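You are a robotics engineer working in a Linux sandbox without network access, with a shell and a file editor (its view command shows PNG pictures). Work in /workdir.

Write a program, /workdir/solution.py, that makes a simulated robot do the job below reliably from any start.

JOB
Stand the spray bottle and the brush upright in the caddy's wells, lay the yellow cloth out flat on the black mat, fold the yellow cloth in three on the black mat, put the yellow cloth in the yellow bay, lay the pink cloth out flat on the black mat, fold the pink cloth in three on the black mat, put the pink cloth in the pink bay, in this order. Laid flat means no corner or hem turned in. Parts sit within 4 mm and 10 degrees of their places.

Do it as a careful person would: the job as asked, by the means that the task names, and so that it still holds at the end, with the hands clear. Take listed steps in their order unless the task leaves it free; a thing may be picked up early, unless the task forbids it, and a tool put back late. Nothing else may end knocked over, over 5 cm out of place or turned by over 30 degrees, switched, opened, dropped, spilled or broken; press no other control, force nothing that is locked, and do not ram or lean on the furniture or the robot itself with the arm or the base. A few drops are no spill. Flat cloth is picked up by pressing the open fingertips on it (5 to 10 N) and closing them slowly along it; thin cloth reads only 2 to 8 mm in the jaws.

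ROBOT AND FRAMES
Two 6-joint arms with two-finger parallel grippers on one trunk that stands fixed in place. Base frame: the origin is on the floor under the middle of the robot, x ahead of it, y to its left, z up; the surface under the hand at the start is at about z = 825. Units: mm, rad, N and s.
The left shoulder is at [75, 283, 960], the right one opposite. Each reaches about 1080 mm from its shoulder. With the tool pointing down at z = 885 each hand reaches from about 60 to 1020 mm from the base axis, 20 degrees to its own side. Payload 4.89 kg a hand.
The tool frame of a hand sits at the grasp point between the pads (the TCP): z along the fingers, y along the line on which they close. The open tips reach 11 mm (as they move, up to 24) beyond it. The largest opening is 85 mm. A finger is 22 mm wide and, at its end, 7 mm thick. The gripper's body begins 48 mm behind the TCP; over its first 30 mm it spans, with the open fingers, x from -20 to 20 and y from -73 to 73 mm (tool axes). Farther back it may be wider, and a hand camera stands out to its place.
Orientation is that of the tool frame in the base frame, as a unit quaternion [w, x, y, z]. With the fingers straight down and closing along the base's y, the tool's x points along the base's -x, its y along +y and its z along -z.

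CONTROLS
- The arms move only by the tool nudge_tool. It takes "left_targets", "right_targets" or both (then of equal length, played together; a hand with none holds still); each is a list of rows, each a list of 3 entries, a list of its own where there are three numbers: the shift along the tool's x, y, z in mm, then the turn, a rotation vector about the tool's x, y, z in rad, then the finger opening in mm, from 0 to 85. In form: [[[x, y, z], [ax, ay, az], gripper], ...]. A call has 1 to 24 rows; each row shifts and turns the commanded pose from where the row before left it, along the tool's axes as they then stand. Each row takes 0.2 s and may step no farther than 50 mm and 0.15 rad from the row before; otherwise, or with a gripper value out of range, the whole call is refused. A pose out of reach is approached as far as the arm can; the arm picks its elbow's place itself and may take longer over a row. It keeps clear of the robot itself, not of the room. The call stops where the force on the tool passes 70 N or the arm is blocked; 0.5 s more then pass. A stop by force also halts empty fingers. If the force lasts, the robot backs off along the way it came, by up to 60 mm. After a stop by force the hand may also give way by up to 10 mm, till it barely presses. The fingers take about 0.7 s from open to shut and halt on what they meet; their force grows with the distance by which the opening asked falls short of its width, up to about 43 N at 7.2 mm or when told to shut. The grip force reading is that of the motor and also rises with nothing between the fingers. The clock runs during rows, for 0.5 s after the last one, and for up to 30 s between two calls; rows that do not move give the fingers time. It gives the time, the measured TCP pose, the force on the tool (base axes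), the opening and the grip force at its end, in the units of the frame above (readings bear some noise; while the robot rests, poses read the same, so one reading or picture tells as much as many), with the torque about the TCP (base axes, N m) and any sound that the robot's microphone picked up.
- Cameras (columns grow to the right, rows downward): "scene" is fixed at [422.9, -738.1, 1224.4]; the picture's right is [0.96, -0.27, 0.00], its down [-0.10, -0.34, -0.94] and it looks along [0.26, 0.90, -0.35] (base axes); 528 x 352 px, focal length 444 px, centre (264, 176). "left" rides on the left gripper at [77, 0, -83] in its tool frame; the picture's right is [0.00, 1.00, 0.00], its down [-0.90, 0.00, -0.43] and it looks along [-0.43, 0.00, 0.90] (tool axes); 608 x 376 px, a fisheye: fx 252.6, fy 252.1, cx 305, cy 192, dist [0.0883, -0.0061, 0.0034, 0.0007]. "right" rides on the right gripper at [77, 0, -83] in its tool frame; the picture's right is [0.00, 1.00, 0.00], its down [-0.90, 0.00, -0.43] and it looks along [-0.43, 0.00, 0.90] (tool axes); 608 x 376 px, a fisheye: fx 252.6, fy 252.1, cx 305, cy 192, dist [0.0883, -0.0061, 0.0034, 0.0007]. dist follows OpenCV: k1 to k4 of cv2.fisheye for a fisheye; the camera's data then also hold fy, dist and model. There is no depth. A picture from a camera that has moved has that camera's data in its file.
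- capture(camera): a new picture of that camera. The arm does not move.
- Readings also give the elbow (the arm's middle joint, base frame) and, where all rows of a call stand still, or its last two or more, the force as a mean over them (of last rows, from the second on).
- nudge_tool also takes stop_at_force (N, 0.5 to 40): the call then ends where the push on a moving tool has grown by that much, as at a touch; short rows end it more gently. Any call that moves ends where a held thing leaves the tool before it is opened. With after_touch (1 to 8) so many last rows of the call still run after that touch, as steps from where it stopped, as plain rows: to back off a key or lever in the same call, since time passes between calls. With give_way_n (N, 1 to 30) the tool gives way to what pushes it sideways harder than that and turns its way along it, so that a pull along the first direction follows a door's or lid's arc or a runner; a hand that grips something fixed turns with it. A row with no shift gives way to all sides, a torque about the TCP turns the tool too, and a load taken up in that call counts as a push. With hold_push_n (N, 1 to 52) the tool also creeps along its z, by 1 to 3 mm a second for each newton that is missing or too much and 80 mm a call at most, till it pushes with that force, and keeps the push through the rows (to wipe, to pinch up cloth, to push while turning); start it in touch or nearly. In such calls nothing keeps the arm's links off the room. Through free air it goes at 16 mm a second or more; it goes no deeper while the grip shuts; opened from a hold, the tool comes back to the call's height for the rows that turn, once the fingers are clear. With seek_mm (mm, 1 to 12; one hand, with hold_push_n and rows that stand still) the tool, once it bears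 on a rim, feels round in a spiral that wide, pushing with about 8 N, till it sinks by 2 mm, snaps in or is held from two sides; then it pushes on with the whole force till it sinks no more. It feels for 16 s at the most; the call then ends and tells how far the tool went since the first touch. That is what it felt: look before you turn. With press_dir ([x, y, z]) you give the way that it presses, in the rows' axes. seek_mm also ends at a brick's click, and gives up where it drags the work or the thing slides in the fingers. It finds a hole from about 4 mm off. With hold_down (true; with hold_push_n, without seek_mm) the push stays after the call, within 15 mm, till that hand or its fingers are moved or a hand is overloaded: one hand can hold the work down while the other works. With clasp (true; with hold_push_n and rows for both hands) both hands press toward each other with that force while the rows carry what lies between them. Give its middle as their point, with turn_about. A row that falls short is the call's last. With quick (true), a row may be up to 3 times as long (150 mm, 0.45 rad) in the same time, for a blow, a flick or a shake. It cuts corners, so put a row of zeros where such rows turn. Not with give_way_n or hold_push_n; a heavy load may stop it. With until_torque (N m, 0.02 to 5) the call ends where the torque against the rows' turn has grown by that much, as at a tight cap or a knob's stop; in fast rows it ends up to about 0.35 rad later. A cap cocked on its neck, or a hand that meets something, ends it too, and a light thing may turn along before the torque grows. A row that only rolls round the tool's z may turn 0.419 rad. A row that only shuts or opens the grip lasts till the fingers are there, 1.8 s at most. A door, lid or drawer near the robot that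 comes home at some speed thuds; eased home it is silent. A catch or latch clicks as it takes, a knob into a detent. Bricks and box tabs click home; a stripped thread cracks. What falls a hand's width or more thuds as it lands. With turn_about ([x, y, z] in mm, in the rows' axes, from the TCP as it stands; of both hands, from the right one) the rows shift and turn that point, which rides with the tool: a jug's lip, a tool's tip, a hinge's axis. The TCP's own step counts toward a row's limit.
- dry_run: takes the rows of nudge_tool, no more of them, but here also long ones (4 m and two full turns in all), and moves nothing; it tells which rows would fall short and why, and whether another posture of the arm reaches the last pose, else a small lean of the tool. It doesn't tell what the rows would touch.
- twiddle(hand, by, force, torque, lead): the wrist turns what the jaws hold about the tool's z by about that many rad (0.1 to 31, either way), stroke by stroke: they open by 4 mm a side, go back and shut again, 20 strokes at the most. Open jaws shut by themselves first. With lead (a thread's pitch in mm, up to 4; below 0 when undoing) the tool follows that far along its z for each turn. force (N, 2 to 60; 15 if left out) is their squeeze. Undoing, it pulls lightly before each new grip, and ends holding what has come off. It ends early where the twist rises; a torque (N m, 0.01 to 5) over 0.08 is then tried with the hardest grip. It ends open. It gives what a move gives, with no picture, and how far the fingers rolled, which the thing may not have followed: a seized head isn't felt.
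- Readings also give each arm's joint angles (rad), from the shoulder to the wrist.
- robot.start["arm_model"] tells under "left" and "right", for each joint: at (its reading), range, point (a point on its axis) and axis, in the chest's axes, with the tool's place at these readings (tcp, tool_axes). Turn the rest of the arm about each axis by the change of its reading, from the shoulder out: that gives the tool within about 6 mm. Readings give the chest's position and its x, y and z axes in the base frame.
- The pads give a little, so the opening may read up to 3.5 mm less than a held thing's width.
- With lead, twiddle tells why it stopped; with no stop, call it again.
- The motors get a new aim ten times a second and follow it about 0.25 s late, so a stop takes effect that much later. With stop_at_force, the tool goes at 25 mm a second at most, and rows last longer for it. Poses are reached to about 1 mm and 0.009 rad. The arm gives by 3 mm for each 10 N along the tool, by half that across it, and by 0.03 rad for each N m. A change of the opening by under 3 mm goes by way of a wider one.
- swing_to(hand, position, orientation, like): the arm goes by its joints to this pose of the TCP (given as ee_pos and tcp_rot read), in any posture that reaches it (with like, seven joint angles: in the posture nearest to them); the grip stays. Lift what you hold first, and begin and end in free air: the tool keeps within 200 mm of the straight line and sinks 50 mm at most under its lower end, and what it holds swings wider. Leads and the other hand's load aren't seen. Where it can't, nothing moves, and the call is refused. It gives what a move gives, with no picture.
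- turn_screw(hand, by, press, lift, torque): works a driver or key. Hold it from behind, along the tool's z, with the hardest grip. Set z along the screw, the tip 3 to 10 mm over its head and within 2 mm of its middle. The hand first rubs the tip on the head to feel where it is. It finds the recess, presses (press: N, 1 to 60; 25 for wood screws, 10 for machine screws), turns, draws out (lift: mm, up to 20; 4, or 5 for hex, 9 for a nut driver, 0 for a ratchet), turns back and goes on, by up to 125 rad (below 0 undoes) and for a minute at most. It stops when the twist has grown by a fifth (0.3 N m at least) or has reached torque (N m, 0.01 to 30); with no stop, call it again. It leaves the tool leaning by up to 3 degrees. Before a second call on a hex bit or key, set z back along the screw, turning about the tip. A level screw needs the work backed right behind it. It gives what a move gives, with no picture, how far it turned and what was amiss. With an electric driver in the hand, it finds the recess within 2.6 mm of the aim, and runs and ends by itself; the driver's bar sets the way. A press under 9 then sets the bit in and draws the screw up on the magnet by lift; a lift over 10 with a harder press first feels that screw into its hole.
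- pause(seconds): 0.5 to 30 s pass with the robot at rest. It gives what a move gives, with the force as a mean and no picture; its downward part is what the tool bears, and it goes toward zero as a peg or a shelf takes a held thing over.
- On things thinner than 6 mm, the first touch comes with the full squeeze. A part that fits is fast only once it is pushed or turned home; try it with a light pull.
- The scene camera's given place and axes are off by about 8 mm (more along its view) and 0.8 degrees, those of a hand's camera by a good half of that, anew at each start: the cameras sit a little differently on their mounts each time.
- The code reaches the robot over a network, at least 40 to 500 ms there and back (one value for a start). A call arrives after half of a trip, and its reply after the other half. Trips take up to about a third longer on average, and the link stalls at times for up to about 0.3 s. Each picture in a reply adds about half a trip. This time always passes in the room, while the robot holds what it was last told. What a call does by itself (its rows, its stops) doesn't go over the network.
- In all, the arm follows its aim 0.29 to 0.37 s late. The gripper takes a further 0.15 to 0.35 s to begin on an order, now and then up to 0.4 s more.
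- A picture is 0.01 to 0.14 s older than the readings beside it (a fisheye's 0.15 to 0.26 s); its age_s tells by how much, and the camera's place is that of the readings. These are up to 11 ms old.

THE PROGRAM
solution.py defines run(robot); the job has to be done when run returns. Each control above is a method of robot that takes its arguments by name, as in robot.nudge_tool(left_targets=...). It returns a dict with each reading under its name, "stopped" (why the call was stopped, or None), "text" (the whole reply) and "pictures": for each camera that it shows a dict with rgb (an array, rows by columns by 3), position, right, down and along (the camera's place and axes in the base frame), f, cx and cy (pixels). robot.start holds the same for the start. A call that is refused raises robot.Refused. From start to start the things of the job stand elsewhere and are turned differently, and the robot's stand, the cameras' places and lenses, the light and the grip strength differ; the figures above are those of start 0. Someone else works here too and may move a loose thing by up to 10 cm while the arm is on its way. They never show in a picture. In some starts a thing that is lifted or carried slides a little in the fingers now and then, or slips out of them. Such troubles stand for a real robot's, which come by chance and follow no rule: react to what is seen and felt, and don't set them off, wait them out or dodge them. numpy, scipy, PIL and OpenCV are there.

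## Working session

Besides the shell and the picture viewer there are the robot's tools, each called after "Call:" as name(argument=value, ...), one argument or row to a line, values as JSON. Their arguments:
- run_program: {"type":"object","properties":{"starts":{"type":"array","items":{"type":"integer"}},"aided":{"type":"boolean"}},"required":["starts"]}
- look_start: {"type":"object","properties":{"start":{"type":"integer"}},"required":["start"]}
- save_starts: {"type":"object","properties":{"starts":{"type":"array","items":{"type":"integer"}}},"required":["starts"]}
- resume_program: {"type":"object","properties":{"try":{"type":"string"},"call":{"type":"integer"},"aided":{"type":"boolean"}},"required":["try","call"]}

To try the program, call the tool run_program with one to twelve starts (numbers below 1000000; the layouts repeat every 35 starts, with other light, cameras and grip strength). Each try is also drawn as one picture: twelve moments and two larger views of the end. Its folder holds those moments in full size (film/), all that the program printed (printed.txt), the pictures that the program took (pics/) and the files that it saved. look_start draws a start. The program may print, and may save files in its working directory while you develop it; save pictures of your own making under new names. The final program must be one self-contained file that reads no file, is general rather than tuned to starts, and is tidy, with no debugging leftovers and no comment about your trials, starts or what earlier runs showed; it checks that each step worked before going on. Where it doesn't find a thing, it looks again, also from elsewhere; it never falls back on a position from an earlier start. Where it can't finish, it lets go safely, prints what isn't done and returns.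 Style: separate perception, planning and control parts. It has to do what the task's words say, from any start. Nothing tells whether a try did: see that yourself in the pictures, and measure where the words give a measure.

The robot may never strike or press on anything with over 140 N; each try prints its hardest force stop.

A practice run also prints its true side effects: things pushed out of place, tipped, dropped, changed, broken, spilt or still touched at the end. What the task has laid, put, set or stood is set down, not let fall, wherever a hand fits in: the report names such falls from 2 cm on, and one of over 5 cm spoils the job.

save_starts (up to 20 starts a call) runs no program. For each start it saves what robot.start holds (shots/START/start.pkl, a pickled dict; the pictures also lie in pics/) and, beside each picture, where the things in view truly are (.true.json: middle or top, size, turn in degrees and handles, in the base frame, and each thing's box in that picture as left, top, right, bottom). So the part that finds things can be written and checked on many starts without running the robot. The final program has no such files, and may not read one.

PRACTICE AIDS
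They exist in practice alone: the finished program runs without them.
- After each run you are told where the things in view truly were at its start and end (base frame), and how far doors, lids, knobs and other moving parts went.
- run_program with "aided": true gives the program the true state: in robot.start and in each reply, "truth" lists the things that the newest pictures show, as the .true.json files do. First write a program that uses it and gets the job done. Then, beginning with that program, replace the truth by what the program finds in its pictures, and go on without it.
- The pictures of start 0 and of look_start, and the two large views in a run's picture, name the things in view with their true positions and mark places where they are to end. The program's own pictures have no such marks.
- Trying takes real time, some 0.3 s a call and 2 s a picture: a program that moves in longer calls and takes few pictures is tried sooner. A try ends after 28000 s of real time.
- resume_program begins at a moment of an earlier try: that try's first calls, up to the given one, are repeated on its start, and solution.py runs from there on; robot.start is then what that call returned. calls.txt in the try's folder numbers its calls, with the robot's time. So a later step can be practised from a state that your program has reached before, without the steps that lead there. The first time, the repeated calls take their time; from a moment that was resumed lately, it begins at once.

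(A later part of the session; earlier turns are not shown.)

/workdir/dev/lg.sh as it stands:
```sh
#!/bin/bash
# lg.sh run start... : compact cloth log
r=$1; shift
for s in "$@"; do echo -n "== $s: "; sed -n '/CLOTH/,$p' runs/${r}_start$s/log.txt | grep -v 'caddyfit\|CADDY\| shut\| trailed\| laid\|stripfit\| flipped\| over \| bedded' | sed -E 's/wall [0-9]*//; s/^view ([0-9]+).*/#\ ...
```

Call:
run_program(
  starts=[1215,1216,1217,1218,1219,1220,1221,1222,1223,1224,1225,1226],
  aided=false,
)

```text
start 1215: the program ran to its end; ended at 1551 s after 703 calls; force stops 0; side effects: none; picture: runs/025_start1215/film.png
truly, at the start (base frame, mm): screen spray bottle middle [623.0, 241.0, 882.0], turned -90.0 degrees; dusting brush middle [682.0, 365.0, 867.0], turned -42.0 degrees; yellow cloth middle [748.0, 250.0, 841.0]; black mat top [541.0, 42.0, 827.0], turned -135.0 degrees; yellow bay top [749.0, -93.0, 829.0], turned -45.0 degrees; pink cloth middle [973.0, 127.0, 844.0]; pink bay top [834.0, -177.0, 829.0], turned -45.0 degrees; cleaning caddy middle [774.0, -152.0, 841.0], turned -45.0 degrees; folded blue t-shirt middle [572.0, 528.0, 771.0], turned -44.0 degrees; folded blue t-shirt middle [567.0, 528.0, 750.0], turned -46.0 degrees
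truly, at the end (base frame, mm): screen spray bottle middle [630.0, -213.0, 886.0], turned -100.0 degrees; dusting brush middle [715.0, -297.0, 871.0], turned -42.0 degrees; yellow cloth middle [753.0, -96.0, 836.0]; black mat top [541.0, 42.0, 827.0], turned -135.0 degrees; yellow bay top [749.0, -93.0, 829.0], turned -45.0 degrees; pink cloth middle [973.0, 127.0, 844.0]; pink bay top [834.0, -177.0, 829.0], turned -45.0 degrees; folded blue t-shirt middle [572.0, 528.0, 771.0], turned -44.0 degrees; folded blue t-shirt middle [567.0, 528.0, 750.0], turned -46.0 degrees
truly, parts that move: screw box lid turns from 0 (shut) to 185 (open) degrees: 125.6 at the start, 125.6 to 125.6 on the way, 125.6 at the end
Not done: lay out, fold and put away the yellow cloth; a corner or hem stayed turned in when it was laid out.
Not done: lay out, fold and put away the pink cloth; it has taken too long.

start 1216: the program ran to its end; ended at 604 s after 291 calls; force stops 0; side effects: none; picture: runs/025_start1216/film.png
truly, at the start (base frame, mm): screen spray bottle middle [643.0, 231.0, 882.0], turned -64.0 degrees; dusting brush middle [828.0, 308.0, 867.0], turned -65.0 degrees; yellow cloth middle [748.0, 250.0, 841.0]; black mat top [541.0, 42.0, 827.0], turned -135.0 degrees; yellow bay top [749.0, -93.0, 829.0], turned -45.0 degrees; pink cloth middle [914.0, 123.0, 846.0]; pink bay top [834.0, -177.0, 829.0], turned -45.0 degrees; folded blue t-shirt middle [572.0, 528.0, 771.0], turned -44.0 degrees; folded blue t-shirt middle [567.0, 528.0, 750.0], turned -46.0 degrees; orange t-shirt middle [342.0, 894.0, 742.0]; cleaning caddy middle [774.0, -152.0, 841.0], turned -45.0 degrees
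truly, at the end (base frame, mm): screen spray bottle middle [631.0, -213.0, 886.0], turned -104.0 degrees; dusting brush middle [715.0, -297.0, 871.0], turned -106.0 degrees; yellow cloth middle [748.0, -91.0, 834.0]; black mat top [541.0, 42.0, 827.0], turned -135.0 degrees; yellow bay top [749.0, -93.0, 829.0], turned -45.0 degrees; pink cloth middle [834.0, -176.0, 834.0]; pink bay top [834.0, -177.0, 829.0], turned -45.0 degrees; folded blue t-shirt middle [572.0, 528.0, 771.0], turned -44.0 degrees; folded blue t-shirt middle [567.0, 528.0, 750.0], turned -46.0 degrees
truly, parts that move: screw box lid turns from 0 (shut) to 185 (open) degrees: 125.6 at the start, 125.6 to 125.6 on the way, 125.6 at the end
Both things stand in their wells and both cloths lie folded in their bays.

start 1217: the program ran to its end; ended at 694 s after 323 calls; force stops 0; side effects: none; picture: runs/025_start1217/film.png
truly, at the start (base frame, mm): screen spray bottle middle [612.0, 277.0, 882.0], turned -56.0 degrees; dusting brush middle [645.0, 217.0, 867.0], turned -78.0 degrees; yellow cloth middle [748.0, 250.0, 841.0]; black mat top [541.0, 42.0, 827.0], turned -135.0 degrees; yellow bay top [749.0, -93.0, 829.0], turned -45.0 degrees; pink cloth middle [940.0, 119.0, 841.0]; pink bay top [834.0, -177.0, 829.0], turned -45.0 degrees; folded blue t-shirt middle [572.0, 528.0, 771.0], turned -44.0 degrees; folded blue t-shirt middle [567.0, 528.0, 750.0], turned -46.0 degrees; cleaning caddy middle [774.0, -152.0, 841.0], turned -45.0 degrees
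truly, at the end (base frame, mm): screen spray bottle middle [632.0, -211.0, 886.0], turned -61.0 degrees; dusting brush middle [718.0, -295.0, 871.0], turned -73.0 degrees; yellow cloth middle [751.0, -92.0, 834.0]; black mat top [541.0, 42.0, 827.0], turned -135.0 degrees; yellow bay top [751.0, -90.0, 829.0], turned -44.0 degrees; pink cloth middle [833.0, -173.0, 836.0]; pink bay top [837.0, -174.0, 829.0], turned -44.0 degrees; folded blue t-shirt middle [572.0, 528.0, 771.0], turned -44.0 degrees; folded blue t-shirt middle [567.0, 528.0, 750.0], turned -46.0 degrees
truly, parts that move: screw box lid turns from 0 (shut) to 185 (open) degrees: 125.6 at the start, 125.6 to 125.6 on the way, 125.6 at the end
Both things stand in their wells and both cloths lie folded in their bays.

start 1218: the program ran to its end; ended at 1503 s after 667 calls; force stops 0; side effects: none; picture: runs/025_start1218/film.png
truly, at the start (base frame, mm): screen spray bottle middle [709.0, 247.0, 882.0], turned -106.0 degrees; dusting brush middle [694.0, 308.0, 867.0], turned -52.0 degrees; yellow cloth middle [819.0, 250.0, 841.0]; black mat top [612.0, 42.0, 827.0], turned -135.0 degrees; yellow bay top [820.0, -93.0, 829.0], turned -45.0 degrees; pink cloth middle [979.0, 136.0, 841.0]; pink bay top [904.0, -177.0, 829.0], turned -45.0 degrees; folded blue t-shirt middle [643.0, 528.0, 771.0], turned -44.0 degrees; folded blue t-shirt middle [638.0, 528.0, 750.0], turned -46.0 degrees
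truly, at the end (base frame, mm): screen spray bottle middle [705.0, -223.0, 886.0], turned -105.0 degrees; dusting brush middle [794.0, -304.0, 871.0], turned -70.0 degrees; yellow cloth middle [823.0, -101.0, 836.0]; black mat top [612.0, 42.0, 827.0], turned -135.0 degrees; yellow bay top [822.0, -99.0, 829.0], turned -43.0 degrees; pink cloth middle [908.0, -180.0, 836.0]; pink bay top [909.0, -181.0, 829.0], turned -43.0 degrees; folded blue t-shirt middle [643.0, 528.0, 771.0], turned -44.0 degrees; folded blue t-shirt middle [638.0, 528.0, 750.0], turned -46.0 degrees
truly, parts that move: screw box lid turns from 0 (shut) to 185 (open) degrees: 125.6 at the start, 125.6 to 125.6 on the way, 125.6 at the end
Not done: lay out, fold and put away the pink cloth; a corner or hem stayed turned in when it was laid out.

start 1219: the program ran to its end; ended at 928 s after 403 calls; force stops 0; side effects: none; picture: runs/025_start1219/film.png
truly, at the start (base frame, mm): screen spray bottle middle [650.0, 239.0, 882.0], turned 77.0 degrees; dusting brush middle [660.0, 323.0, 867.0], turned -70.0 degrees; yellow cloth middle [748.0, 250.0, 841.0]; black mat top [541.0, 42.0, 827.0], turned -135.0 degrees; yellow bay top [749.0, -93.0, 829.0], turned -45.0 degrees; pink cloth middle [897.0, 114.0, 844.0]; pink bay top [834.0, -177.0, 829.0], turned -45.0 degrees; cleaning caddy middle [774.0, -152.0, 841.0], turned -45.0 degrees
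truly, at the end (base frame, mm): screen spray bottle middle [628.0, -210.0, 886.0], turned 27.0 degrees; dusting brush middle [712.0, -294.0, 871.0], turned -101.0 degrees; yellow cloth middle [745.0, -86.0, 837.0]; black mat top [541.0, 42.0, 827.0], turned -135.0 degrees; yellow bay top [747.0, -91.0, 829.0], turned -45.0 degrees; pink cloth middle [831.0, -174.0, 836.0]; pink bay top [831.0, -176.0, 829.0], turned -45.0 degrees; folded blue t-shirt middle [572.0, 528.0, 771.0], turned -44.0 degrees; folded blue t-shirt middle [567.0, 528.0, 750.0], turned -46.0 degrees
truly, parts that move: screw box lid turns from 0 (shut) to 185 (open) degrees: 125.6 at the start, 125.6 to 125.6 on the way, 125.6 at the end
Both things stand in their wells and both cloths lie folded in their bays.

start 1220: the program ran to its end; ended at 668 s after 307 calls; force stops 0; side effects: none; picture: runs/025_start1220/film.png
truly, at the start (base frame, mm): screen spray bottle middle [623.0, 248.0, 882.0], turned 114.0 degrees; dusting brush middle [667.0, 217.0, 867.0], turned -81.0 degrees; yellow cloth middle [748.0, 250.0, 841.0]; black mat top [541.0, 42.0, 827.0], turned -135.0 degrees; yellow bay top [749.0, -93.0, 829.0], turned -45.0 degrees; pink cloth middle [883.0, 75.0, 845.0]; pink bay top [834.0, -177.0, 829.0], turned -45.0 degrees; folded blue t-shirt middle [572.0, 528.0, 771.0], turned -44.0 degrees; folded blue t-shirt middle [567.0, 528.0, 750.0], turned -46.0 degrees; cleaning caddy middle [774.0, -152.0, 841.0], turned -45.0 degrees
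truly, at the end (base frame, mm): screen spray bottle middle [629.0, -213.0, 886.0], turned 104.0 degrees; dusting brush middle [715.0, -297.0, 871.0], turned -11.0 degrees; yellow cloth middle [746.0, -93.0, 835.0]; black mat top [541.0, 42.0, 827.0], turned -135.0 degrees; yellow bay top [749.0, -93.0, 829.0], turned -45.0 degrees; pink cloth middle [833.0, -174.0, 835.0]; pink bay top [834.0, -177.0, 829.0], turned -45.0 degrees; folded blue t-shirt middle [572.0, 528.0, 771.0], turned -44.0 degrees; folded blue t-shirt middle [567.0, 528.0, 750.0], turned -46.0 degrees
truly, parts that move: screw box lid turns from 0 (shut) to 185 (open) degrees: 125.6 at the start, 125.6 to 125.6 on the way, 125.6 at the end
Both things stand in their wells and both cloths lie folded in their bays.

start 1221: the program ran to its end; ended at 792 s after 316 calls; force stops 0; side effects: none; picture: runs/025_start1221/film.png
truly, at the start (base frame, mm): screen spray bottle middle [668.0, 295.0, 882.0], turned 128.0 degrees; dusting brush middle [812.0, 370.0, 867.0], turned -38.0 degrees; yellow cloth middle [784.0, 285.0, 841.0]; black mat top [576.0, 77.0, 827.0], turned -135.0 degrees; yellow bay top [784.0, -57.0, 829.0], turned -45.0 degrees; pink cloth middle [970.0, 181.0, 842.0]; pink bay top [869.0, -142.0, 829.0], turned -45.0 degrees; cleaning caddy middle [810.0, -117.0, 841.0], turned -45.0 degrees
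truly, at the end (base frame, mm): screen spray bottle middle [666.0, -177.0, 886.0], turned 98.0 degrees; dusting brush middle [750.0, -262.0, 871.0], turned -27.0 degrees; yellow cloth middle [783.0, -60.0, 835.0]; black mat top [576.0, 77.0, 827.0], turned -135.0 degrees; yellow bay top [784.0, -57.0, 829.0], turned -45.0 degrees; pink cloth middle [872.0, -144.0, 834.0]; pink bay top [869.0, -142.0, 829.0], turned -45.0 degrees; folded blue t-shirt middle [607.0, 563.0, 771.0], turned -44.0 degrees; folded blue t-shirt middle [603.0, 564.0, 750.0], turned -46.0 degrees
truly, parts that move: screw box lid turns from 0 (shut) to 185 (open) degrees: 125.6 at the start, 125.6 to 125.6 on the way, 125.6 at the end
Both things stand in their wells and both cloths lie folded in their bays.

start 1222: the program ran to its end; ended at 565 s after 284 calls; force stops 0; side effects: none; picture: runs/025_start1222/film.png
truly, at the start (base frame, mm): screen spray bottle middle [648.0, 244.0, 882.0], turned -32.0 degrees; dusting brush middle [669.0, 198.0, 867.0], turned -30.0 degrees; yellow cloth middle [748.0, 250.0, 841.0]; black mat top [541.0, 42.0, 827.0], turned -135.0 degrees; yellow bay top [749.0, -93.0, 829.0], turned -45.0 degrees; pink cloth middle [931.0, 114.0, 842.0]; pink bay top [834.0, -177.0, 829.0], turned -45.0 degrees; cleaning caddy middle [774.0, -152.0, 841.0], turned -45.0 degrees; folded blue t-shirt middle [572.0, 528.0, 771.0], turned -44.0 degrees; folded blue t-shirt middle [567.0, 528.0, 750.0], turned -46.0 degrees
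truly, at the end (base frame, mm): screen spray bottle middle [630.0, -212.0, 886.0], turned -21.0 degrees; dusting brush middle [715.0, -297.0, 871.0], turned 20.0 degrees; yellow cloth middle [748.0, -93.0, 835.0]; black mat top [541.0, 42.0, 827.0], turned -135.0 degrees; yellow bay top [749.0, -93.0, 829.0], turned -45.0 degrees; pink cloth middle [832.0, -174.0, 838.0]; pink bay top [834.0, -178.0, 829.0], turned -45.0 degrees; folded blue t-shirt middle [572.0, 528.0, 771.0], turned -44.0 degrees; folded blue t-shirt middle [567.0, 528.0, 750.0], turned -46.0 degrees
truly, parts that move: screw box lid turns from 0 (shut) to 185 (open) degrees: 125.6 at the start, 125.6 to 125.6 on the way, 125.6 at the end
Both things stand in their wells and both cloths lie folded in their bays.

start 1223: the program ran to its end; ended at 803 s after 352 calls; force stops 0; side effects: none; picture: runs/025_start1223/film.png
truly, at the start (base frame, mm): screen spray bottle middle [630.0, 239.0, 882.0], turned -24.0 degrees; dusting brush middle [671.0, 336.0, 867.0], turned -14.0 degrees; yellow cloth middle [748.0, 250.0, 841.0]; black mat top [541.0, 42.0, 827.0], turned -135.0 degrees; yellow bay top [749.0, -93.0, 829.0], turned -45.0 degrees; pink cloth middle [943.0, 122.0, 844.0]; pink bay top [834.0, -177.0, 829.0], turned -45.0 degrees; folded blue t-shirt middle [572.0, 528.0, 771.0], turned -44.0 degrees; cleaning caddy middle [774.0, -152.0, 841.0], turned -45.0 degrees; folded blue t-shirt middle [567.0, 528.0, 750.0], turned -46.0 degrees
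truly, at the end (base frame, mm): screen spray bottle middle [630.0, -211.0, 886.0], turned -44.0 degrees; dusting brush middle [714.0, -296.0, 871.0], turned -25.0 degrees; yellow cloth middle [751.0, -92.0, 838.0]; black mat top [541.0, 42.0, 827.0], turned -135.0 degrees; yellow bay top [749.0, -92.0, 829.0], turned -45.0 degrees; pink cloth middle [829.0, -175.0, 836.0]; pink bay top [834.0, -177.0, 829.0], turned -45.0 degrees; folded blue t-shirt middle [572.0, 528.0, 771.0], turned -44.0 degrees; folded blue t-shirt middle [567.0, 528.0, 750.0], turned -46.0 degrees
truly, parts that move: screw box lid turns from 0 (shut) to 185 (open) degrees: 125.6 at the start, 125.6 to 125.6 on the way, 125.6 at the end
Both things stand in their wells and both cloths lie folded in their bays.

start 1224: the program ran to its end; ended at 1575 s after 693 calls; force stops 0; side effects: none; picture: runs/025_start1224/film.png
truly, at the start (base frame, mm): screen spray bottle middle [631.0, 252.0, 882.0], turned 114.0 degrees; dusting brush middle [720.0, 351.0, 867.0], turned -41.0 degrees; yellow cloth middle [748.0, 250.0, 841.0]; black mat top [541.0, 42.0, 827.0], turned -135.0 degrees; yellow bay top [749.0, -92.0, 829.0], turned -45.0 degrees; pink cloth middle [894.0, 80.0, 844.0]; pink bay top [834.0, -177.0, 829.0], turned -45.0 degrees; cleaning caddy middle [774.0, -152.0, 841.0], turned -45.0 degrees; folded blue t-shirt middle [572.0, 528.0, 771.0], turned -44.0 degrees; folded blue t-shirt middle [567.0, 528.0, 750.0], turned -46.0 degrees
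truly, at the end (base frame, mm): screen spray bottle middle [630.0, -212.0, 886.0], turned 84.0 degrees; dusting brush middle [715.0, -297.0, 871.0], turned -42.0 degrees; yellow cloth middle [746.0, -92.0, 834.0]; black mat top [541.0, 42.0, 827.0], turned -135.0 degrees; yellow bay top [749.0, -93.0, 829.0], turned -45.0 degrees; pink cloth middle [612.0, 9.0, 842.0]; pink bay top [834.0, -177.0, 829.0], turned -45.0 degrees; folded blue t-shirt middle [572.0, 528.0, 771.0], turned -44.0 degrees; folded blue t-shirt middle [567.0, 528.0, 750.0], turned -46.0 degrees
truly, parts that move: screw box lid turns from 0 (shut) to 185 (open) degrees: 125.6 at the start, 125.6 to 125.6 on the way, 125.6 at the end
Not done: lay out, fold and put away the pink cloth; it has taken too long.

start 1225: the program ran to its end; ended at 692 s after 298 calls; force stops 0; side effects: none; picture: runs/025_start1225/film.png
truly, at the start (base frame, mm): screen spray bottle middle [613.0, 279.0, 882.0], turned 19.0 degrees; dusting brush middle [748.0, 352.0, 867.0], turned -40.0 degrees; yellow cloth middle [748.0, 250.0, 841.0]; black mat top [541.0, 42.0, 827.0], turned -135.0 degrees; yellow bay top [749.0, -92.0, 829.0], turned -45.0 degrees; pink cloth middle [945.0, 143.0, 843.0]; pink bay top [834.0, -177.0, 829.0], turned -45.0 degrees; folded blue t-shirt middle [572.0, 528.0, 771.0], turned -44.0 degrees; cleaning caddy middle [774.0, -152.0, 841.0], turned -45.0 degrees; folded blue t-shirt middle [567.0, 528.0, 750.0], turned -46.0 degrees
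truly, at the end (base frame, mm): screen spray bottle middle [631.0, -214.0, 886.0], turned 20.0 degrees; dusting brush middle [716.0, -298.0, 871.0], turned -39.0 degrees; yellow cloth middle [749.0, -93.0, 837.0]; black mat top [541.0, 42.0, 827.0], turned -135.0 degrees; yellow bay top [749.0, -93.0, 829.0], turned -45.0 degrees; pink cloth middle [833.0, -180.0, 835.0]; pink bay top [835.0, -178.0, 829.0], turned -45.0 degrees; folded blue t-shirt middle [572.0, 528.0, 771.0], turned -44.0 degrees; folded blue t-shirt middle [567.0, 528.0, 750.0], turned -46.0 degrees
truly, parts that move: screw box lid turns from 0 (shut) to 185 (open) degrees: 125.6 at the start, 125.6 to 125.6 on the way, 125.6 at the end
Both things stand in their wells and both cloths lie folded in their bays.

start 1226: the program ran to its end; ended at 665 s after 296 calls; force stops 0; side effects: pink cloth is still touched; picture: runs/025_start1226/film.png
truly, at the start (base frame, mm): screen spray bottle middle [706.0, 159.0, 882.0], turned 34.0 degrees; dusting brush middle [610.0, 263.0, 867.0], turned -74.0 degrees; yellow cloth middle [748.0, 250.0, 841.0]; black mat top [541.0, 42.0, 827.0], turned -135.0 degrees; yellow bay top [749.0, -92.0, 829.0], turned -45.0 degrees; pink cloth middle [935.0, 130.0, 841.0]; pink bay top [834.0, -177.0, 829.0], turned -45.0 degrees; cleaning caddy middle [774.0, -152.0, 841.0], turned -45.0 degrees; folded blue t-shirt middle [572.0, 528.0, 771.0], turned -44.0 degrees; folded blue t-shirt middle [567.0, 528.0, 750.0], turned -46.0 degrees
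truly, at the end (base frame, mm): screen spray bottle middle [631.0, -213.0, 886.0], turned 35.0 degrees; dusting brush middle [716.0, -298.0, 871.0], turned -73.0 degrees; yellow cloth middle [746.0, -92.0, 836.0]; black mat top [541.0, 42.0, 827.0], turned -135.0 degrees; yellow bay top [750.0, -93.0, 829.0], turned -45.0 degrees; pink cloth middle [377.0, -223.0, 978.0]; pink bay top [835.0, -178.0, 829.0], turned -45.0 degrees; folded blue t-shirt middle [572.0, 528.0, 771.0], turned -44.0 degrees
truly, parts that move: screw box lid turns from 0 (shut) to 185 (open) degrees: 125.6 at the start, 125.6 to 125.6 on the way, 125.6 at the end; fourth tower drawer slides from 0 (shut) to 105 (open) mm: 0 at the start, 0 to 0 on the way, 0 at the end; middle tower drawer slides from 0 (shut) to 105 (open) mm: 0 at the start, 0 to 0 on the way, 0 at the end; second tower drawer slides from 0 (shut) to 105 (open) mm: 0 at the start, 0 to 0 on the way, 0 at the end; bottom tower drawer slides from 0 (shut) to 105 (open) mm: 0 at the start, 0 to 0 on the way, 0 at the end; top tower drawer slides from 0 (shut) to 105 (open) mm: 0 at the start, 0 to 0 on the way, 0 at the end
Not done: lay out, fold and put away the pink cloth; the pink cloth lies out of reach.
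```

```bash
cd /workdir; W=90 dev/lg.sh 025 1226 1218
```

```text
== 1226: CLOTH yellow;#5;ONE 0.66 0.0;p 3.2 ;#6;DIAG 0.73 d 215 [-1 -0] QQ 0.0;p 2.8 ;T249;#7;SECOND 0.89 d 168 [0 1] PP 0.0;p 2.1 ;T178;#8;B[7 1 6 -3][91 87 60 77] m10.8 c1363 .852 ;DRAW ['l' [-99 -76] [-24 -28] 'r' [85 -93] [14 -30]];#9;B[1 0 5 6][97 93 86 68] m5.5 c0 .983 ;SL;#10;B[1 1 4 4][97 94 90 73] m3.6 c0 .990 ;FLAT None t 262.5 ;p 3.0 2.6 ;#11;FOLDED [32.2 -4.2] [168 249] -4.9 5.1 False ;p 1.4 2.8 ;#12;FOLDED [-1.2 -2.7] [93 249] -6.1 2.2 True ;STRIP;p 3.0 7.6 ; hoisted 3.0 7.6 ;HANG [-2 -8] ; strip Stripcentre=[0.36 -2.03] angle=-0.06981317007977318 [20 30 32 57];INBAY [0.4 -2 ] -4.0 True ;DONE yellow t 357.4 ;CLOTH pink;#13;#14;ONE 0.85 0.0;p 2.7 ;#15;#16;DIAG 0.81 d 226 [-1 -0] QQ 0.0;p 2.2 ;T248;#17;SECOND 0.95 d 197 [0 1] PP 0.0;p 2.3 ;T207;#18;B[0 5 2 2][88 82 83 87] m4.8 c0 .998 ;FLAT None t 465.6 ;p 2.4 2.9 ;#19;FOLDED [28.3 15 ] [169 250] -3.6 4.4 False ;p 2.9 2.5 ;#20;FOLDED [-7.3 17.6] [93 250] -3.7 2.3 True ;STRIP;p 4.6 4.5 ; hoisted 4.6 4.5 ;HANG [-20 -2] ; strip Stripcentre=[16.55 -2.71] angle=0.017453292519943295 [14 69 44 47];INBAY [16.5 -2.7] 1.0 True ;NUDGE; strip Stripcentre=[8 0.5] angle=0.0 [19 21 36 56];INBAY [8 0.5] 0.0 True ;NUDGE; strip Stripcentre=[4.72 12.37] angle=-0.17453292519943295 [3 7 2 5];INBAY None False ;FETCH [401 86];p 9.6 ;#21;#22;ONE 0.0 10.0;p 0.0 ;RETRY left None 0;#23;#24;FAILED the pink cloth lies out of reach;CLOTH pink;#25;#26;FAILED the pink cloth lies out of reach;CLOTH pink;#27;#28;FAILED the pink cloth lies out of reach;PASS t 663.3 ;END t 664.5 ;
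== 1218: CLOTH yellow;#5;ONE 0.65 0.0;p 3.0 ;#6;SECOND 0.5 d 159 [-0 -1] QP 14.0;p 1.9 ;T163;#7;B[14 -6 5 22][81 95 80 45] m23.6 c716 .808 ;DRAW ['l' [-111 47] [-20 82] 'r' [63 89] [28 70]];#8;B[1 0 3 25][83 95 97 17] m17.4 c34 .873 ;UNROLL -1 1 True;#9;#10;B[1 -11 17 -3][0 58 94 0] m19.3 c1671 .724 ;HEM 0.94 [32 -14] 0.58] [1 0] PP;p 0.0 2.1 ; !! GAP -8 t 255.9;FAILED the hands are in each other's way;CLOTH yellow;#11;#12;ONE 0.52 0.0;p 2.3 ;#13;DIAG 0.67 d 242 [-1 -0] QQ 0.0;p 2.6 ;T246;#14;SECOND 0.86 d 192 [0 1] PP 0.0;p 2.5 ;T200;#15;B[-1 2 2 5][89 91 97 90] m8.7 c78 .969 ;SL;#16;B[0 0 1 4][76 92 96 92] m6.4 c0 .979 ;SL;#17;B[1 1 -1 3][74 88 98 89] m4.8 c0 .984 ;FLAT None t 382.2 ;p 2.5 1.8 ;#18;FOLDED [28.5 8.3] [168 247] -7.3 2.8 False ;p 2.4 2.7 ;#19;FOLDED [-6.9 14.7] [81 249] -7.4 4.6 True ;STRIP;p 3.2 4.5 ; hoisted 3.2 4.5 ;HANG [-0 8] ; strip Stripcentre=[2.82 -5.1 ] angle=-0.03490658503988659 [14 45 65 44];INBAY [2.8 -5.1] -2.0 True ;NUDGE; strip Stripcentre=[3.43 -2.12] angle=-0.03490658503988659 [24 35 48 37];INBAY [3.4 -2.1] -2.0 True ;DONE yellow t 487.4 ;CLOTH pink;#20;#21;ONE 0.9 14.0;p 2.3 ;#22;DIAG 0.63 d 240 [-1 -0] QQ 0.0;p 3.3 ;T248;#23;SECOND 0.96 d 201 [1 0] PP 0.0;p 2.6 ;T199;#24;B[4 11 5 -1][90 76 77 93] m12.1 c140 .965 ;SL;#25;B[1 6 3 1][94 84 85 86] m3.9 c0 1.004 ;FLAT None t 592.9 ;p 2.3 2.2 ;#26;FOLDED [49.4 -0 ] [166 252] -0.8 8.5 False ;p 2.4 2.7 ;#27;FOLDED [-11.8 6.2] [78 250] -15.6 14.2 False ;OPEN [-0 -1]; !! SHORT stopped in row 2 left hand: the held thing left the tool; the commanded pose is ;stopped in row 2 left hand: the held thing left the tool; the commanded pose is now the me;p 0.0 2.3 ;#28;HEM 0.87 [-65 -86] 0.93] [-0 -1] PP;p 2.5 0.0 ;RETRY right 0.42 1;p 2.4 ;T210;#30;#31;B[-5 19 14 -1][66 53 59 83] m18.8 c1820 .828 ;HEM 0.83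 [-92 -87] 0.64] [-0 -1] PP;p 2.6 4.3 ;T184;#32;B[2 15 1 7][14 5 87 69] m11.5 c1065 .899 ;DRAW ['l' [-107 85] [-12 48] 'r' [106 113] [-2 46]];#33;B[3 22 2 8][67 1 91 8] m15.4 c358 .986 ;UNROLL 1 -1 True;#34;B[11 4 12 -2][62 4 96 8] m13.9 c1375 .850 ;UNROLL -1 1 True;#35;B[10 5 12 -2][74 7 93 9] m14.8 c962 .891 ;SL;#36;B[12 5 5 1][74 6 95 9] m10.3 c239 .946 ;SL;#37;B[3 8 5 4][77 5 95 16] m6.7 c181 .983 ;COMB 1 -1 True;#38;B[3 7 5 5][92 4 93 4] m4.4 c97 .977 ;COMB -1 1 True;#39;B[3 6 6 2][96 6 94 32] m4.5 c26 .984 ;COMB 1 -1 True;#40;B[3 7 6 2][92 8 92 37] m4.7 c33 .979 ;ONE 0.92 0.0;p 2.1 ;#41;DIAG 0.98 d 278 [-1 -0] QQ 0.0;p 2.0 ;T249;#42;#43;DIAG 0.51 d 249 [-1 -0] QQ 0.0;p 2.3 ;T251;#44;SECOND -0.0 d 178 [1 0] PP 0.0;p 3.7 ;T185;#45;#46;ONE 0.85 0.0;p 2.4 ;#47;DIAG 0.43 d 217 [-1 -0] QQ 0.0;p 2.1 ;T251;#48;SECOND 0.09 d 181 [1 0] PP 0.0;p 2.8 ;T195;#49;#50;B[1 10 1 22][76 75 86 0] m16.6 c193 .961 ;UNROLL -1 1 True;#51;B[8 -7 5 4][80 74 90 10] m6.6 c22 .943 ;COMB -1 1 True;#52;B[7 -4 6 -1][93 53 84 24] m6.1 c15 .945 ;COMB -1 1 True;#53;B[7 -4 6 -1][92 50 80 40] m6.2 c9 .944 ;DRAW ['l' [-125 102] [-30 1] 'r' [-88 -113] [-34 -5]];#54;B[4 -2 6 2][91 48 83 7] m5.8 c116 .968 ;ONE 0.91 0.0;p 2.3 ;#55;DIAG 0.79 d 267 [-1 -0] QQ 0.0;p 2.8 ;T251;#56;#57;DIAG 0.96 d 242 [-1 -0] QQ 0.0;p 2.4 ;T248;#58;SECOND 0.01 d 182 [1 0] PP 0.0;p 2.6 ;T194;#59;#60;B[0 17 6 8][94 2 60 60] m12.6 c393 .968 ;UNROLL 1 -1 True;#61;#62;B[2 8 7 2][92 7 67 63] m7.1 c160 .993 ;SL;#63;B[2 9 7 2][97 6 79 65] m7.1 c116 .993 ;COMB 1 -1 True;#64;B[1 7 6 1][98 8 77 53] m5.5 c25 .990 ;COMB 1 -1 True;#65;B[2 7 6 1][97 12 85 68] m5.4 c28 .992 ;HEM 0.68 [-84 -119] 0.97] [-0 -1] PP;p 2.3 2.2 ;T201;#66;B[9 -1 7 5][82 97 10 68] m8.8 c44 .954 ;p 2.4 2.3 ;#67;FOLDED [28.3 -6.8] [169 246] -1.0 5.0 False ;p 2.5 2.6 ;#68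;FOLDED [-9.2 -5.8] [88 249] -0.4 6.0 True ;STRIP;p 4.2 4.0 ; hoisted 4.2 4.0 ;HANG [14 -14] ; strip Stripcentre=[5.45 0.88] angle=0.06981317007977318 [19 60 29 36];INBAY [5.5 0.9] 4.0 True ;NUDGE; strip Stripcentre=[2 0.03] angle=0.017453292519943295 [35 36 58 32];INBAY [2 0] 1.0 True ;DONE pink t 1484.7 ;PASS t 1484.7 ; inwell spray bottle [-1 -0.5] 0.66; inwell brush [-1 1.5] 0.7; inwell spray bottle [-1.5 -1 ] 0.64; inwell brush [-2 0] 0.7; strip Stripcentre=[3.39 -3.12] angle=-0.03490658503988659 [24 41 52 44];INBAY [3.4 -3.1] -2.0 True ; strip Stripcentre=[2.01 -0.47] angle=0.017453292519943295 [32 34 61 27];INBAY [2 -0.5] 1.0 True ;END t 1502.6 ;
```

```bash
cd /workdir; W=80 dev/lg.sh 025 1215 1224
```

```text
== 1215: CLOTH yellow;#5;ONE 0.6 0.0;p 2.9 ;#6;DIAG 0.67 d 216 [-1 -0] QQ 0.0;p 2.6 ;T245;#7;SECOND 0.95 d 191 [1 0] PP 0.0;p 2.8 ;T197;#8;B[5 2 3 3][65 72 36 95] m16.4 c669 .863 ;DRAW ['l' [-80 117] [-65 3] 'r' [-80 -100] [-67 -3]];#9;B[1 4 4 2][95 90 91 95] m5.5 c0 .984 ;SL;#10;B[2 2 2 2][91 94 90 94] m4.5 c0 .991 ;SL;#11;B[2 1 1 3][93 96 92 92] m2.7 c0 1.001 ;FLAT None t 260.2 ;p 2.9 2.4 ;#12;FOLDED [19 6.6] [156 247] -0.7 5.4 False ;p 2.5 2.3 ;#13;FOLDED [-54.3 7 ] [84 252] 10.7 4.5 False ;OPEN [-0 -1];p 0.0 3.4 ;#14;HEM 0.59 [-21 -95] 0.97] [1 0] PP;p 0.5 2.5 ;RETRY left 0.84 1;p 3.9 ;T182;#16;ONE 0.46 0.0;p 2.6 ;#17;DIAG 0.93 d 218 [-1 -0] QQ 0.0;p 2.4 ;T244;#18;SECOND 0.93 d 175 [1 0] QP 0.0;p 3.0 ;T171;#19;HEM 0.7 [123 -91] 0.7] [1 0] PP;p 0.8 4.1 ;RETRY left 0.88 1;p 2.9 ;T204;#21;HEM 0.96 [120 -102] 0.58] [-0 -1] PQ;p 0.1 4.0 ;RETRY left 0.71 1;p 2.7 ;T131; !! GAP 9 t 537.8; !! GAP 6 t 542.2; !! GAP 6 t 543.6;#23;B[11 2 2 6][8 64 89 70] m9.4 c354 .804 ;ONE 0.88 0.0;p 2.6 ;#24;DIAG 0.44 d 230 [-1 -0] QQ 0.0;p 2.4 ;T241;#25;SECOND 0.79 d 197 [1 0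] PP 0.0;p 2.4 ;T206;#26;B[4 -1 26 8][73 88 57 36] m29.5 c1274 .910 ;DRAW ['l' [-26 146] [-96 -15] 'r' [-77 -69] [-88 -18]];#27;B[12 2 34 5][31 92 54 46] m36.3 c688 .933 ;SL;#28;B[12 3 31 6][31 90 3 63] m25.7 c301 .951 ;UNROLL 1 1 True;#29;B[6 9 -2 10][45 85 24 59] m9.0 c2 .896 ;UNROLL 1 1 False;#30;B[5 11 -1 10][38 88 26 65] m9.0 c46 .908 ;SL;#31;B[0 2 7 10][69 91 8 60] m6.9 c39 .958 ;COMB 1 1 True;#32;B[0 2 4 9][76 92 57 61] m6.6 c0 .957 ;SL;#33;B[3 0 7 2][70 93 31 56] m4.9 c18 .974 ;SL;#34;B[2 1 7 3][57 92 53 52] m5.1 c29 .984 ;SL;#35;B[1 2 6 5][81 90 13 53] m5.8 c66 .986 ;HEM 0.8 [94 -99] 0.9] [-0 -1] PP;p 2.0 2.5 ;T209;#36;B[12 5 13 5][51 3 14 74] m10.9 c1182 .867 ;ONE 0.73 0.0;p 2.3 ;#37;DIAG 0.88 d 199 [-1 -0] QQ 0.0;p 7.3 ;T211;#38;SECOND 0.11 d 172 [1 0] PP 0.0;p 3.5 ;T175;#39;#40;ONE 0.78 0.0;p 2.6 ;#41;SECOND 0.81 d 125 [-1 -0] PP 28.0; !! GAP 4 t 908.9; !! GAP -1 t 910.1; !! GAP -1 t 913.8;p 2.9 ; !! GAP -36 t 915.0;FAILED the hands are in each other's way; !! GAP 2 t 915.0; !! GAP 6 t 916.4; !! GAP -3 t 918.1; !! GAP 3 t 919.3; !! GAP 3 t 920.3; !! GAP -3 t 921.8; !! GAP 6 t 923.0;CLOTH yellow;#42;ONE 0.66 0.0;p 2.7 ;#43;DIAG 0.42 d 261 [-1 -0] QQ 0.0;p 3.3 ;T249;#44;#45;#46;#47;ONE 0.36 0.0;p 2.7 ;#48;ONE 0.42 0.0;p 2.9 ;#49;ONE 0.7 0.0;p 1.9 ;#50;DIAG 0.64 d 281 [-1 -0] QQ 0.0;p 2.4 ;T249;#51;SECOND -0.03 d 163 [1 0] PP 14.0;p 2.0 ;T180;#52;#53;B[5 14 -1 9][96 10 3 72] m12.0 c256 .965 ;UNROLL 1 -1 True;#54;#55;B[6 7 2 0][94 20 62 89] m7.2 c160 .966 ;COMB 1 -1 True;#56;#57;B[6 5 1 0][95 11 55 87] m6.0 c82 .966 ;COMB 1 -1 True;#58;#59;B[6 5 1 0][96 9 54 89] m6.1 c69 .966 ;HEM 0.89 [-38 -150] 0.96] [-0 -1] PP;p 2.5 2.8 ;T207;#60;B[2 10 9 0][82 42 14 72] m10.1 c175 .950 ;UNROLL 1 1 False;#61;B[2 8 36 2][82 40 14 69] m26.2 c452 .919 ;COMB 1 1 True;#62;B[4 5 24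 1][83 52 4 60] m19.0 c278 .958 ;COMB 1 1 True;#63;B[3 6 9 0][85 57 6 67] m6.4 c49 .969 ;HEM 0.66 [-75 -100] 0.85] [-0 -1] PP;p 0.1 2.6 ;RETRY left 0.2 1;p 2.3 ;T189;#65;B[4 5 3 12][91 92 81 4] m9.0 c57 .971 ;UNROLL -1 1 True;#66;B[6 -3 6 5][91 91 83 8] m5.1 c116 .954 ;COMB -1 1 True;#67;B[7 -3 6 4][90 90 88 10] m5.7 c3 .952 ;HEM 0.9 [87 -92] 0.9] [-0 -1] PP;p 1.5 2.1 ;T208;#68;B[5 -1 5 9][82 97 89 5] m6.4 c28 .972 ;UNROLL -1 1 True;#69;B[9 -4 6 5][91 94 83 11] m7.1 c90 .944 ;COMB -1 1 True;#70;B[10 -3 6 6][80 85 86 10] m7.1 c1 .944 ;p 2.3 2.4 ;#71;FOLDED [26.8 5.1] [165 244] -3.8 6.2 False ;p 2.5 2.4 ;#72;FOLDED [-10.8 9.6] [89 250] -5.9 4.3 True ;STRIP;p 7.2 3.4 ; hoisted 7.2 3.4 ;HANG [-12 4] ; strip Stripcentre=[-6.5 -6.5] angle=0.0 [12 30 50 26];INBAY [-6.5 -6.5] 0.0 True ;NUDGE; strip Stripcentre=[-5.5 -3.5] angle=0.0 [15 36 24 47];INBAY [-5.5 -3.5] 0.0 True ;NUDGE; strip Stripcentre=[-4.46 -2.08] angle=0.017453292519943295 [3 36 12 44];INBAY [-4.5 -2.1] 1.0 True ;DONE yellow t 1540.8 ;CLOTH pink;FAILED it has taken too long;CLOTH pink;FAILED it has taken too long;CLOTH pink;FAILED it has taken too long;PASS t 1549.5 ;END t 1550.5 ;
== 1224: CLOTH yellow;#5;ONE 0.6 0.0;p 2.3 ;#6;DIAG 0.6 d 235 [-1 -0] QQ 0.0;p 2.5 ;T250;#7;SECOND 0.93 d 185 [0 1] PP 0.0;p 2.4 ;T189;#8;B[8 0 3 22][73 98 69 42] m16.3 c590 .933 ;DRAW ['l' [-128 -59] [-1 -69] 'r' [92 -87] [2 -56]];#9;B[4 1 5 7][85 96 75 78] m4.7 c0 1.001 ;SL;#10;B[4 1 8 3][77 97 79 86] m7.6 c0 .998 ;SL;#11;B[4 1 2 4][84 97 77 75] m2.9 c0 1.014 ;FLAT None t 265.9 ;p 2.2 2.8 ;#12;FOLDED [27 -11.7] [159 250] -2.6 7.3 False ;p 2.4 3.0 ;#13;FOLDED [-4.9 -11.5] [113 248] 3.0 27.2 False ;OPEN [-0 -1];p 2.3 1.6 ;T205;#14;HEM 0.78 [112 -91] 0.84] [-0 -1] PP;p 2.9 2.8 ;T210;#15;HEM 0.93 [91 -115] 0.8] [1 0] QP; !! SHORT stopped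 in row 2 right hand: the held thing left the tool; the command;stopped in row 2 right hand: the held thing left the tool; the commanded pose is;p 1.9 0.0 ;RETRY right 0.94 1; !! GAP 8 t 401.8; !! GAP 8 t 403.0;p 3.0 ; !! GAP 6 t 407.8; !! GAP 7 t 410.9;T136; !! GAP 8 t 417.4; !! GAP 8 t 418.8;#17;ONE 0.97 0.0;p 2.1 ;#18;DIAG 0.96 d 267 [-1 -0] QQ 0.0;p 1.8 ;T248;#19;SECOND 0.63 d 182 [0 1] PP 0.0;p 1.6 ;T207;#20;B[10 5 6 0][94 84 58 5] m15.8 c1488 .840 ;HEM 0.58 [90 -105] 0.83] [1 0] PP;p 2.6 2.5 ;T200;#21;B[2 4 3 11][96 85 27 8] m8.1 c760 .946 ;UNROLL -1 1 True;#22;B[5 -5 9 -3][97 86 24 53] m6.0 c0 .965 ;UNROLL 1 1 False;#23;B[5 -5 16 -2][95 89 19 45] m11.4 c32 .951 ;DRAW ['l' [-95 138] [-30 -9] 'r' [-106 -82] [-35 -12]];#24;B[3 -3 7 -1][97 83 74 44] m4.9 c0 .985 ;SL;#25;B[4 -2 6 -1][97 91 73 44] m5.1 c0 .987 ;SL;#26;B[3 -2 4 0][98 96 74 41] m4.4 c0 .998 ;FLAT None t 605.2 ;p 2.7 2.2 ;#27;FOLDED [28.7 5.2] [162 249] -6.2 5.3 False ;p 1.9 2.7 ;#28;FOLDED [-63.1 13.9] [78 250] -6.9 6.5 False ;OPEN [-0 -1]; !! SHORT stopped in row 2 left hand: the held thing left the tool; the commande;stopped in row 2 left hand: the held thing left the tool; the commanded pose is ;p 0.0 1.3 ;#29;ONE 0.94 0.0;p 2.6 ;#30;DIAG 0.48 d 216 [-1 -0] QQ 0.0;p 2.8 ;T249;#31;SECOND 0.8 d 198 [1 0] PP 0.0;p 2.3 ;T197;#32;ONE 0.94 0.0;p 1.9 ;#33;#34;DIAG 0.4 d 236 [-1 -0] QQ 0.0;p 2.1 ;T248; !! SHORT stopped in row 14 left hand: the held thing left the tool; the command;stopped in row 14 left hand: the held thing left the tool; the commanded pose is;#35;#36;ONE 0.46 0.0;p 4.0 ;#37;#38;SECOND 0.71 d 201 [1 0] PP 0.0;p 2.0 ;T208;#39;ONE 0.33 0.0;p 2.4 ;#40;ONE 0.46 0.0;p 2.2 ;#41;DIAG 0.43 d 201 [-1 -0] QQ 0.0;p 2.5 ;T217;#42;SECOND 0.49 d 200 [0 1] PP 0.0;p 2.4 ;T206;#43;HEM 0.8 [25 -65] 0.72] [1 0]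 PP;p 2.3 2.2 ;T195;#44;B[4 3 8 9][91 96 43 30] m8.6 c0 .973 ;SL;#45;B[7 2 8 3][90 97 48 47] m5.9 c0 1.009 ;SL;#46;B[1 3 4 5][85 96 43 48] m3.0 c0 1.009 ;FLAT None t 1101.3 ;p 2.2 2.2 ;#47;FOLDED [49 -4.2] [167 251] -0.4 4.2 False ;p 2.6 2.9 ;#48;FOLDED [13.6 -3.3] [92 254] -1.4 6.7 True ;STRIP;p 3.3 6.9 ; hoisted 3.3 6.9 ;HANG [-2 -2] ; strip Stripcentre=[-0.52 -0.99] angle=-0.017453292519943295 [17 55 29 75];INBAY [-0.5 -1 ] -1.0 True ;DONE yellow t 1194.9 ;CLOTH pink;#49;#50;ONE 0.93 0.0;p 2.1 ;#51;DIAG 0.57 d 250 [-1 -0] QQ 0.0;p 2.8 ;T249;#52;#53;#54;#55;ONE 0.0 0.0;p 7.5 ;#56;HEM 0.67 [65 121] 0.68] [1 0] QP;p 3.6 3.4 ; !! GAP 4 t 1342.2; !! GAP 7 t 1345.3;T123; !! GAP 0 t 1346.6; !! GAP 0 t 1351.2; !! GAP 3 t 1352.6; !! GAP 2 t 1354.7; !! GAP 0 t 1358.3;#57;ONE 0.65 0.0;p 1.7 ;#58;DIAG 0.75 d 238 [-1 -0] QQ 0.0;p 1.6 ;T248;#59;SECOND 0.84 d 190 [1 0] PP 0.0;p 1.8 ;T205;#60;B[5 16 51 -1][86 7 0 81] m36.4 c21 .925 ;DRAW ['l' [-110 91] [-67 2] 'r' [-47 -126] [-72 7]];#61;#62;B[3 10 33 9][90 29 37 0] m30.0 c0 .953 ;SL;#63;#64;B[4 8 31 10][89 32 30 0] m27.8 c0 .961 ;SL;#65;B[3 7 30 -1][89 59 27 67] m26.6 c0 .981 ;SL;#66;B[4 5 31 -1][88 62 20 65] m27.0 c0 .986 ;UNROLL 1 1 True;#67;B[-7 10 21 2][91 59 43 56] m20.2 c0 .913 ;DRAW ['l' [-132 118] [-29 -15] 'r' [-110 -102] [-21 -16]];#68;#69;B[-6 8 24 4][80 32 54 94] m23.5 c0 .931 ;HEM 0.94 [-116 -110] 0.8] [-0 -1] PP;p 1.3 2.9 ; !! SHORT stopped in row 14 left hand: the held thing left the tool; the command;stopped in row 14 left hand: the held thing left the tool; the commanded pose is;T198;FAILED it has taken too long;CLOTH pink;FAILED it has taken too long;CLOTH pink;FAILED it has taken too long;PASS t 1573.9 ;END t 1574.9 ;
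```

```bash
cd /workdir; cat dev/sheet.py | head -40; python3 dev/sheet.py 300 5 0251215:11-15 0251218:25-28 0251224:11-14,26-29
```

```text
import sys, cv2, numpy as np
size, cols = int(sys.argv[1]), int(sys.argv[2]); ims = []
for a in sys.argv[3:]:
    run, ks = a.split(':')
    for k in ks.split(','):
        for j in (range(int(k.split('-')[0]), int(k.split('-')[1]) + 1) if '-' in k else [k]):
            name = 'bay%02d.jpg' % int(j[1:]) if str(j)[0] == 'b' else 'top_%02d.jpg' % int(j)
            im = cv2.imread('/workdir/runs/%s_start%s/%s' % (run[:3], run[3:], name))
            if im is None: continue
            n = im.shape[0]; c = int(n * 0.16) * (name[0] == 't'); im = cv2.resize(im[c:n - c, c:n - c], (size, size), interpolation=cv2.INTER_AREA)
            cv2.putText(im, '%s:%s' % (run[3:], j), (3, 14), 0, 0.5, (255, 255, 0), 1); ims.append(im)
while len(ims) % cols: ims.append(np.zeros_like(ims[0]))
cv2.imwrite('/tmp/a.png', np.vstack([np.hstack(ims[i:i + cols]) for i in range(0, len(ims), cols)]))
```

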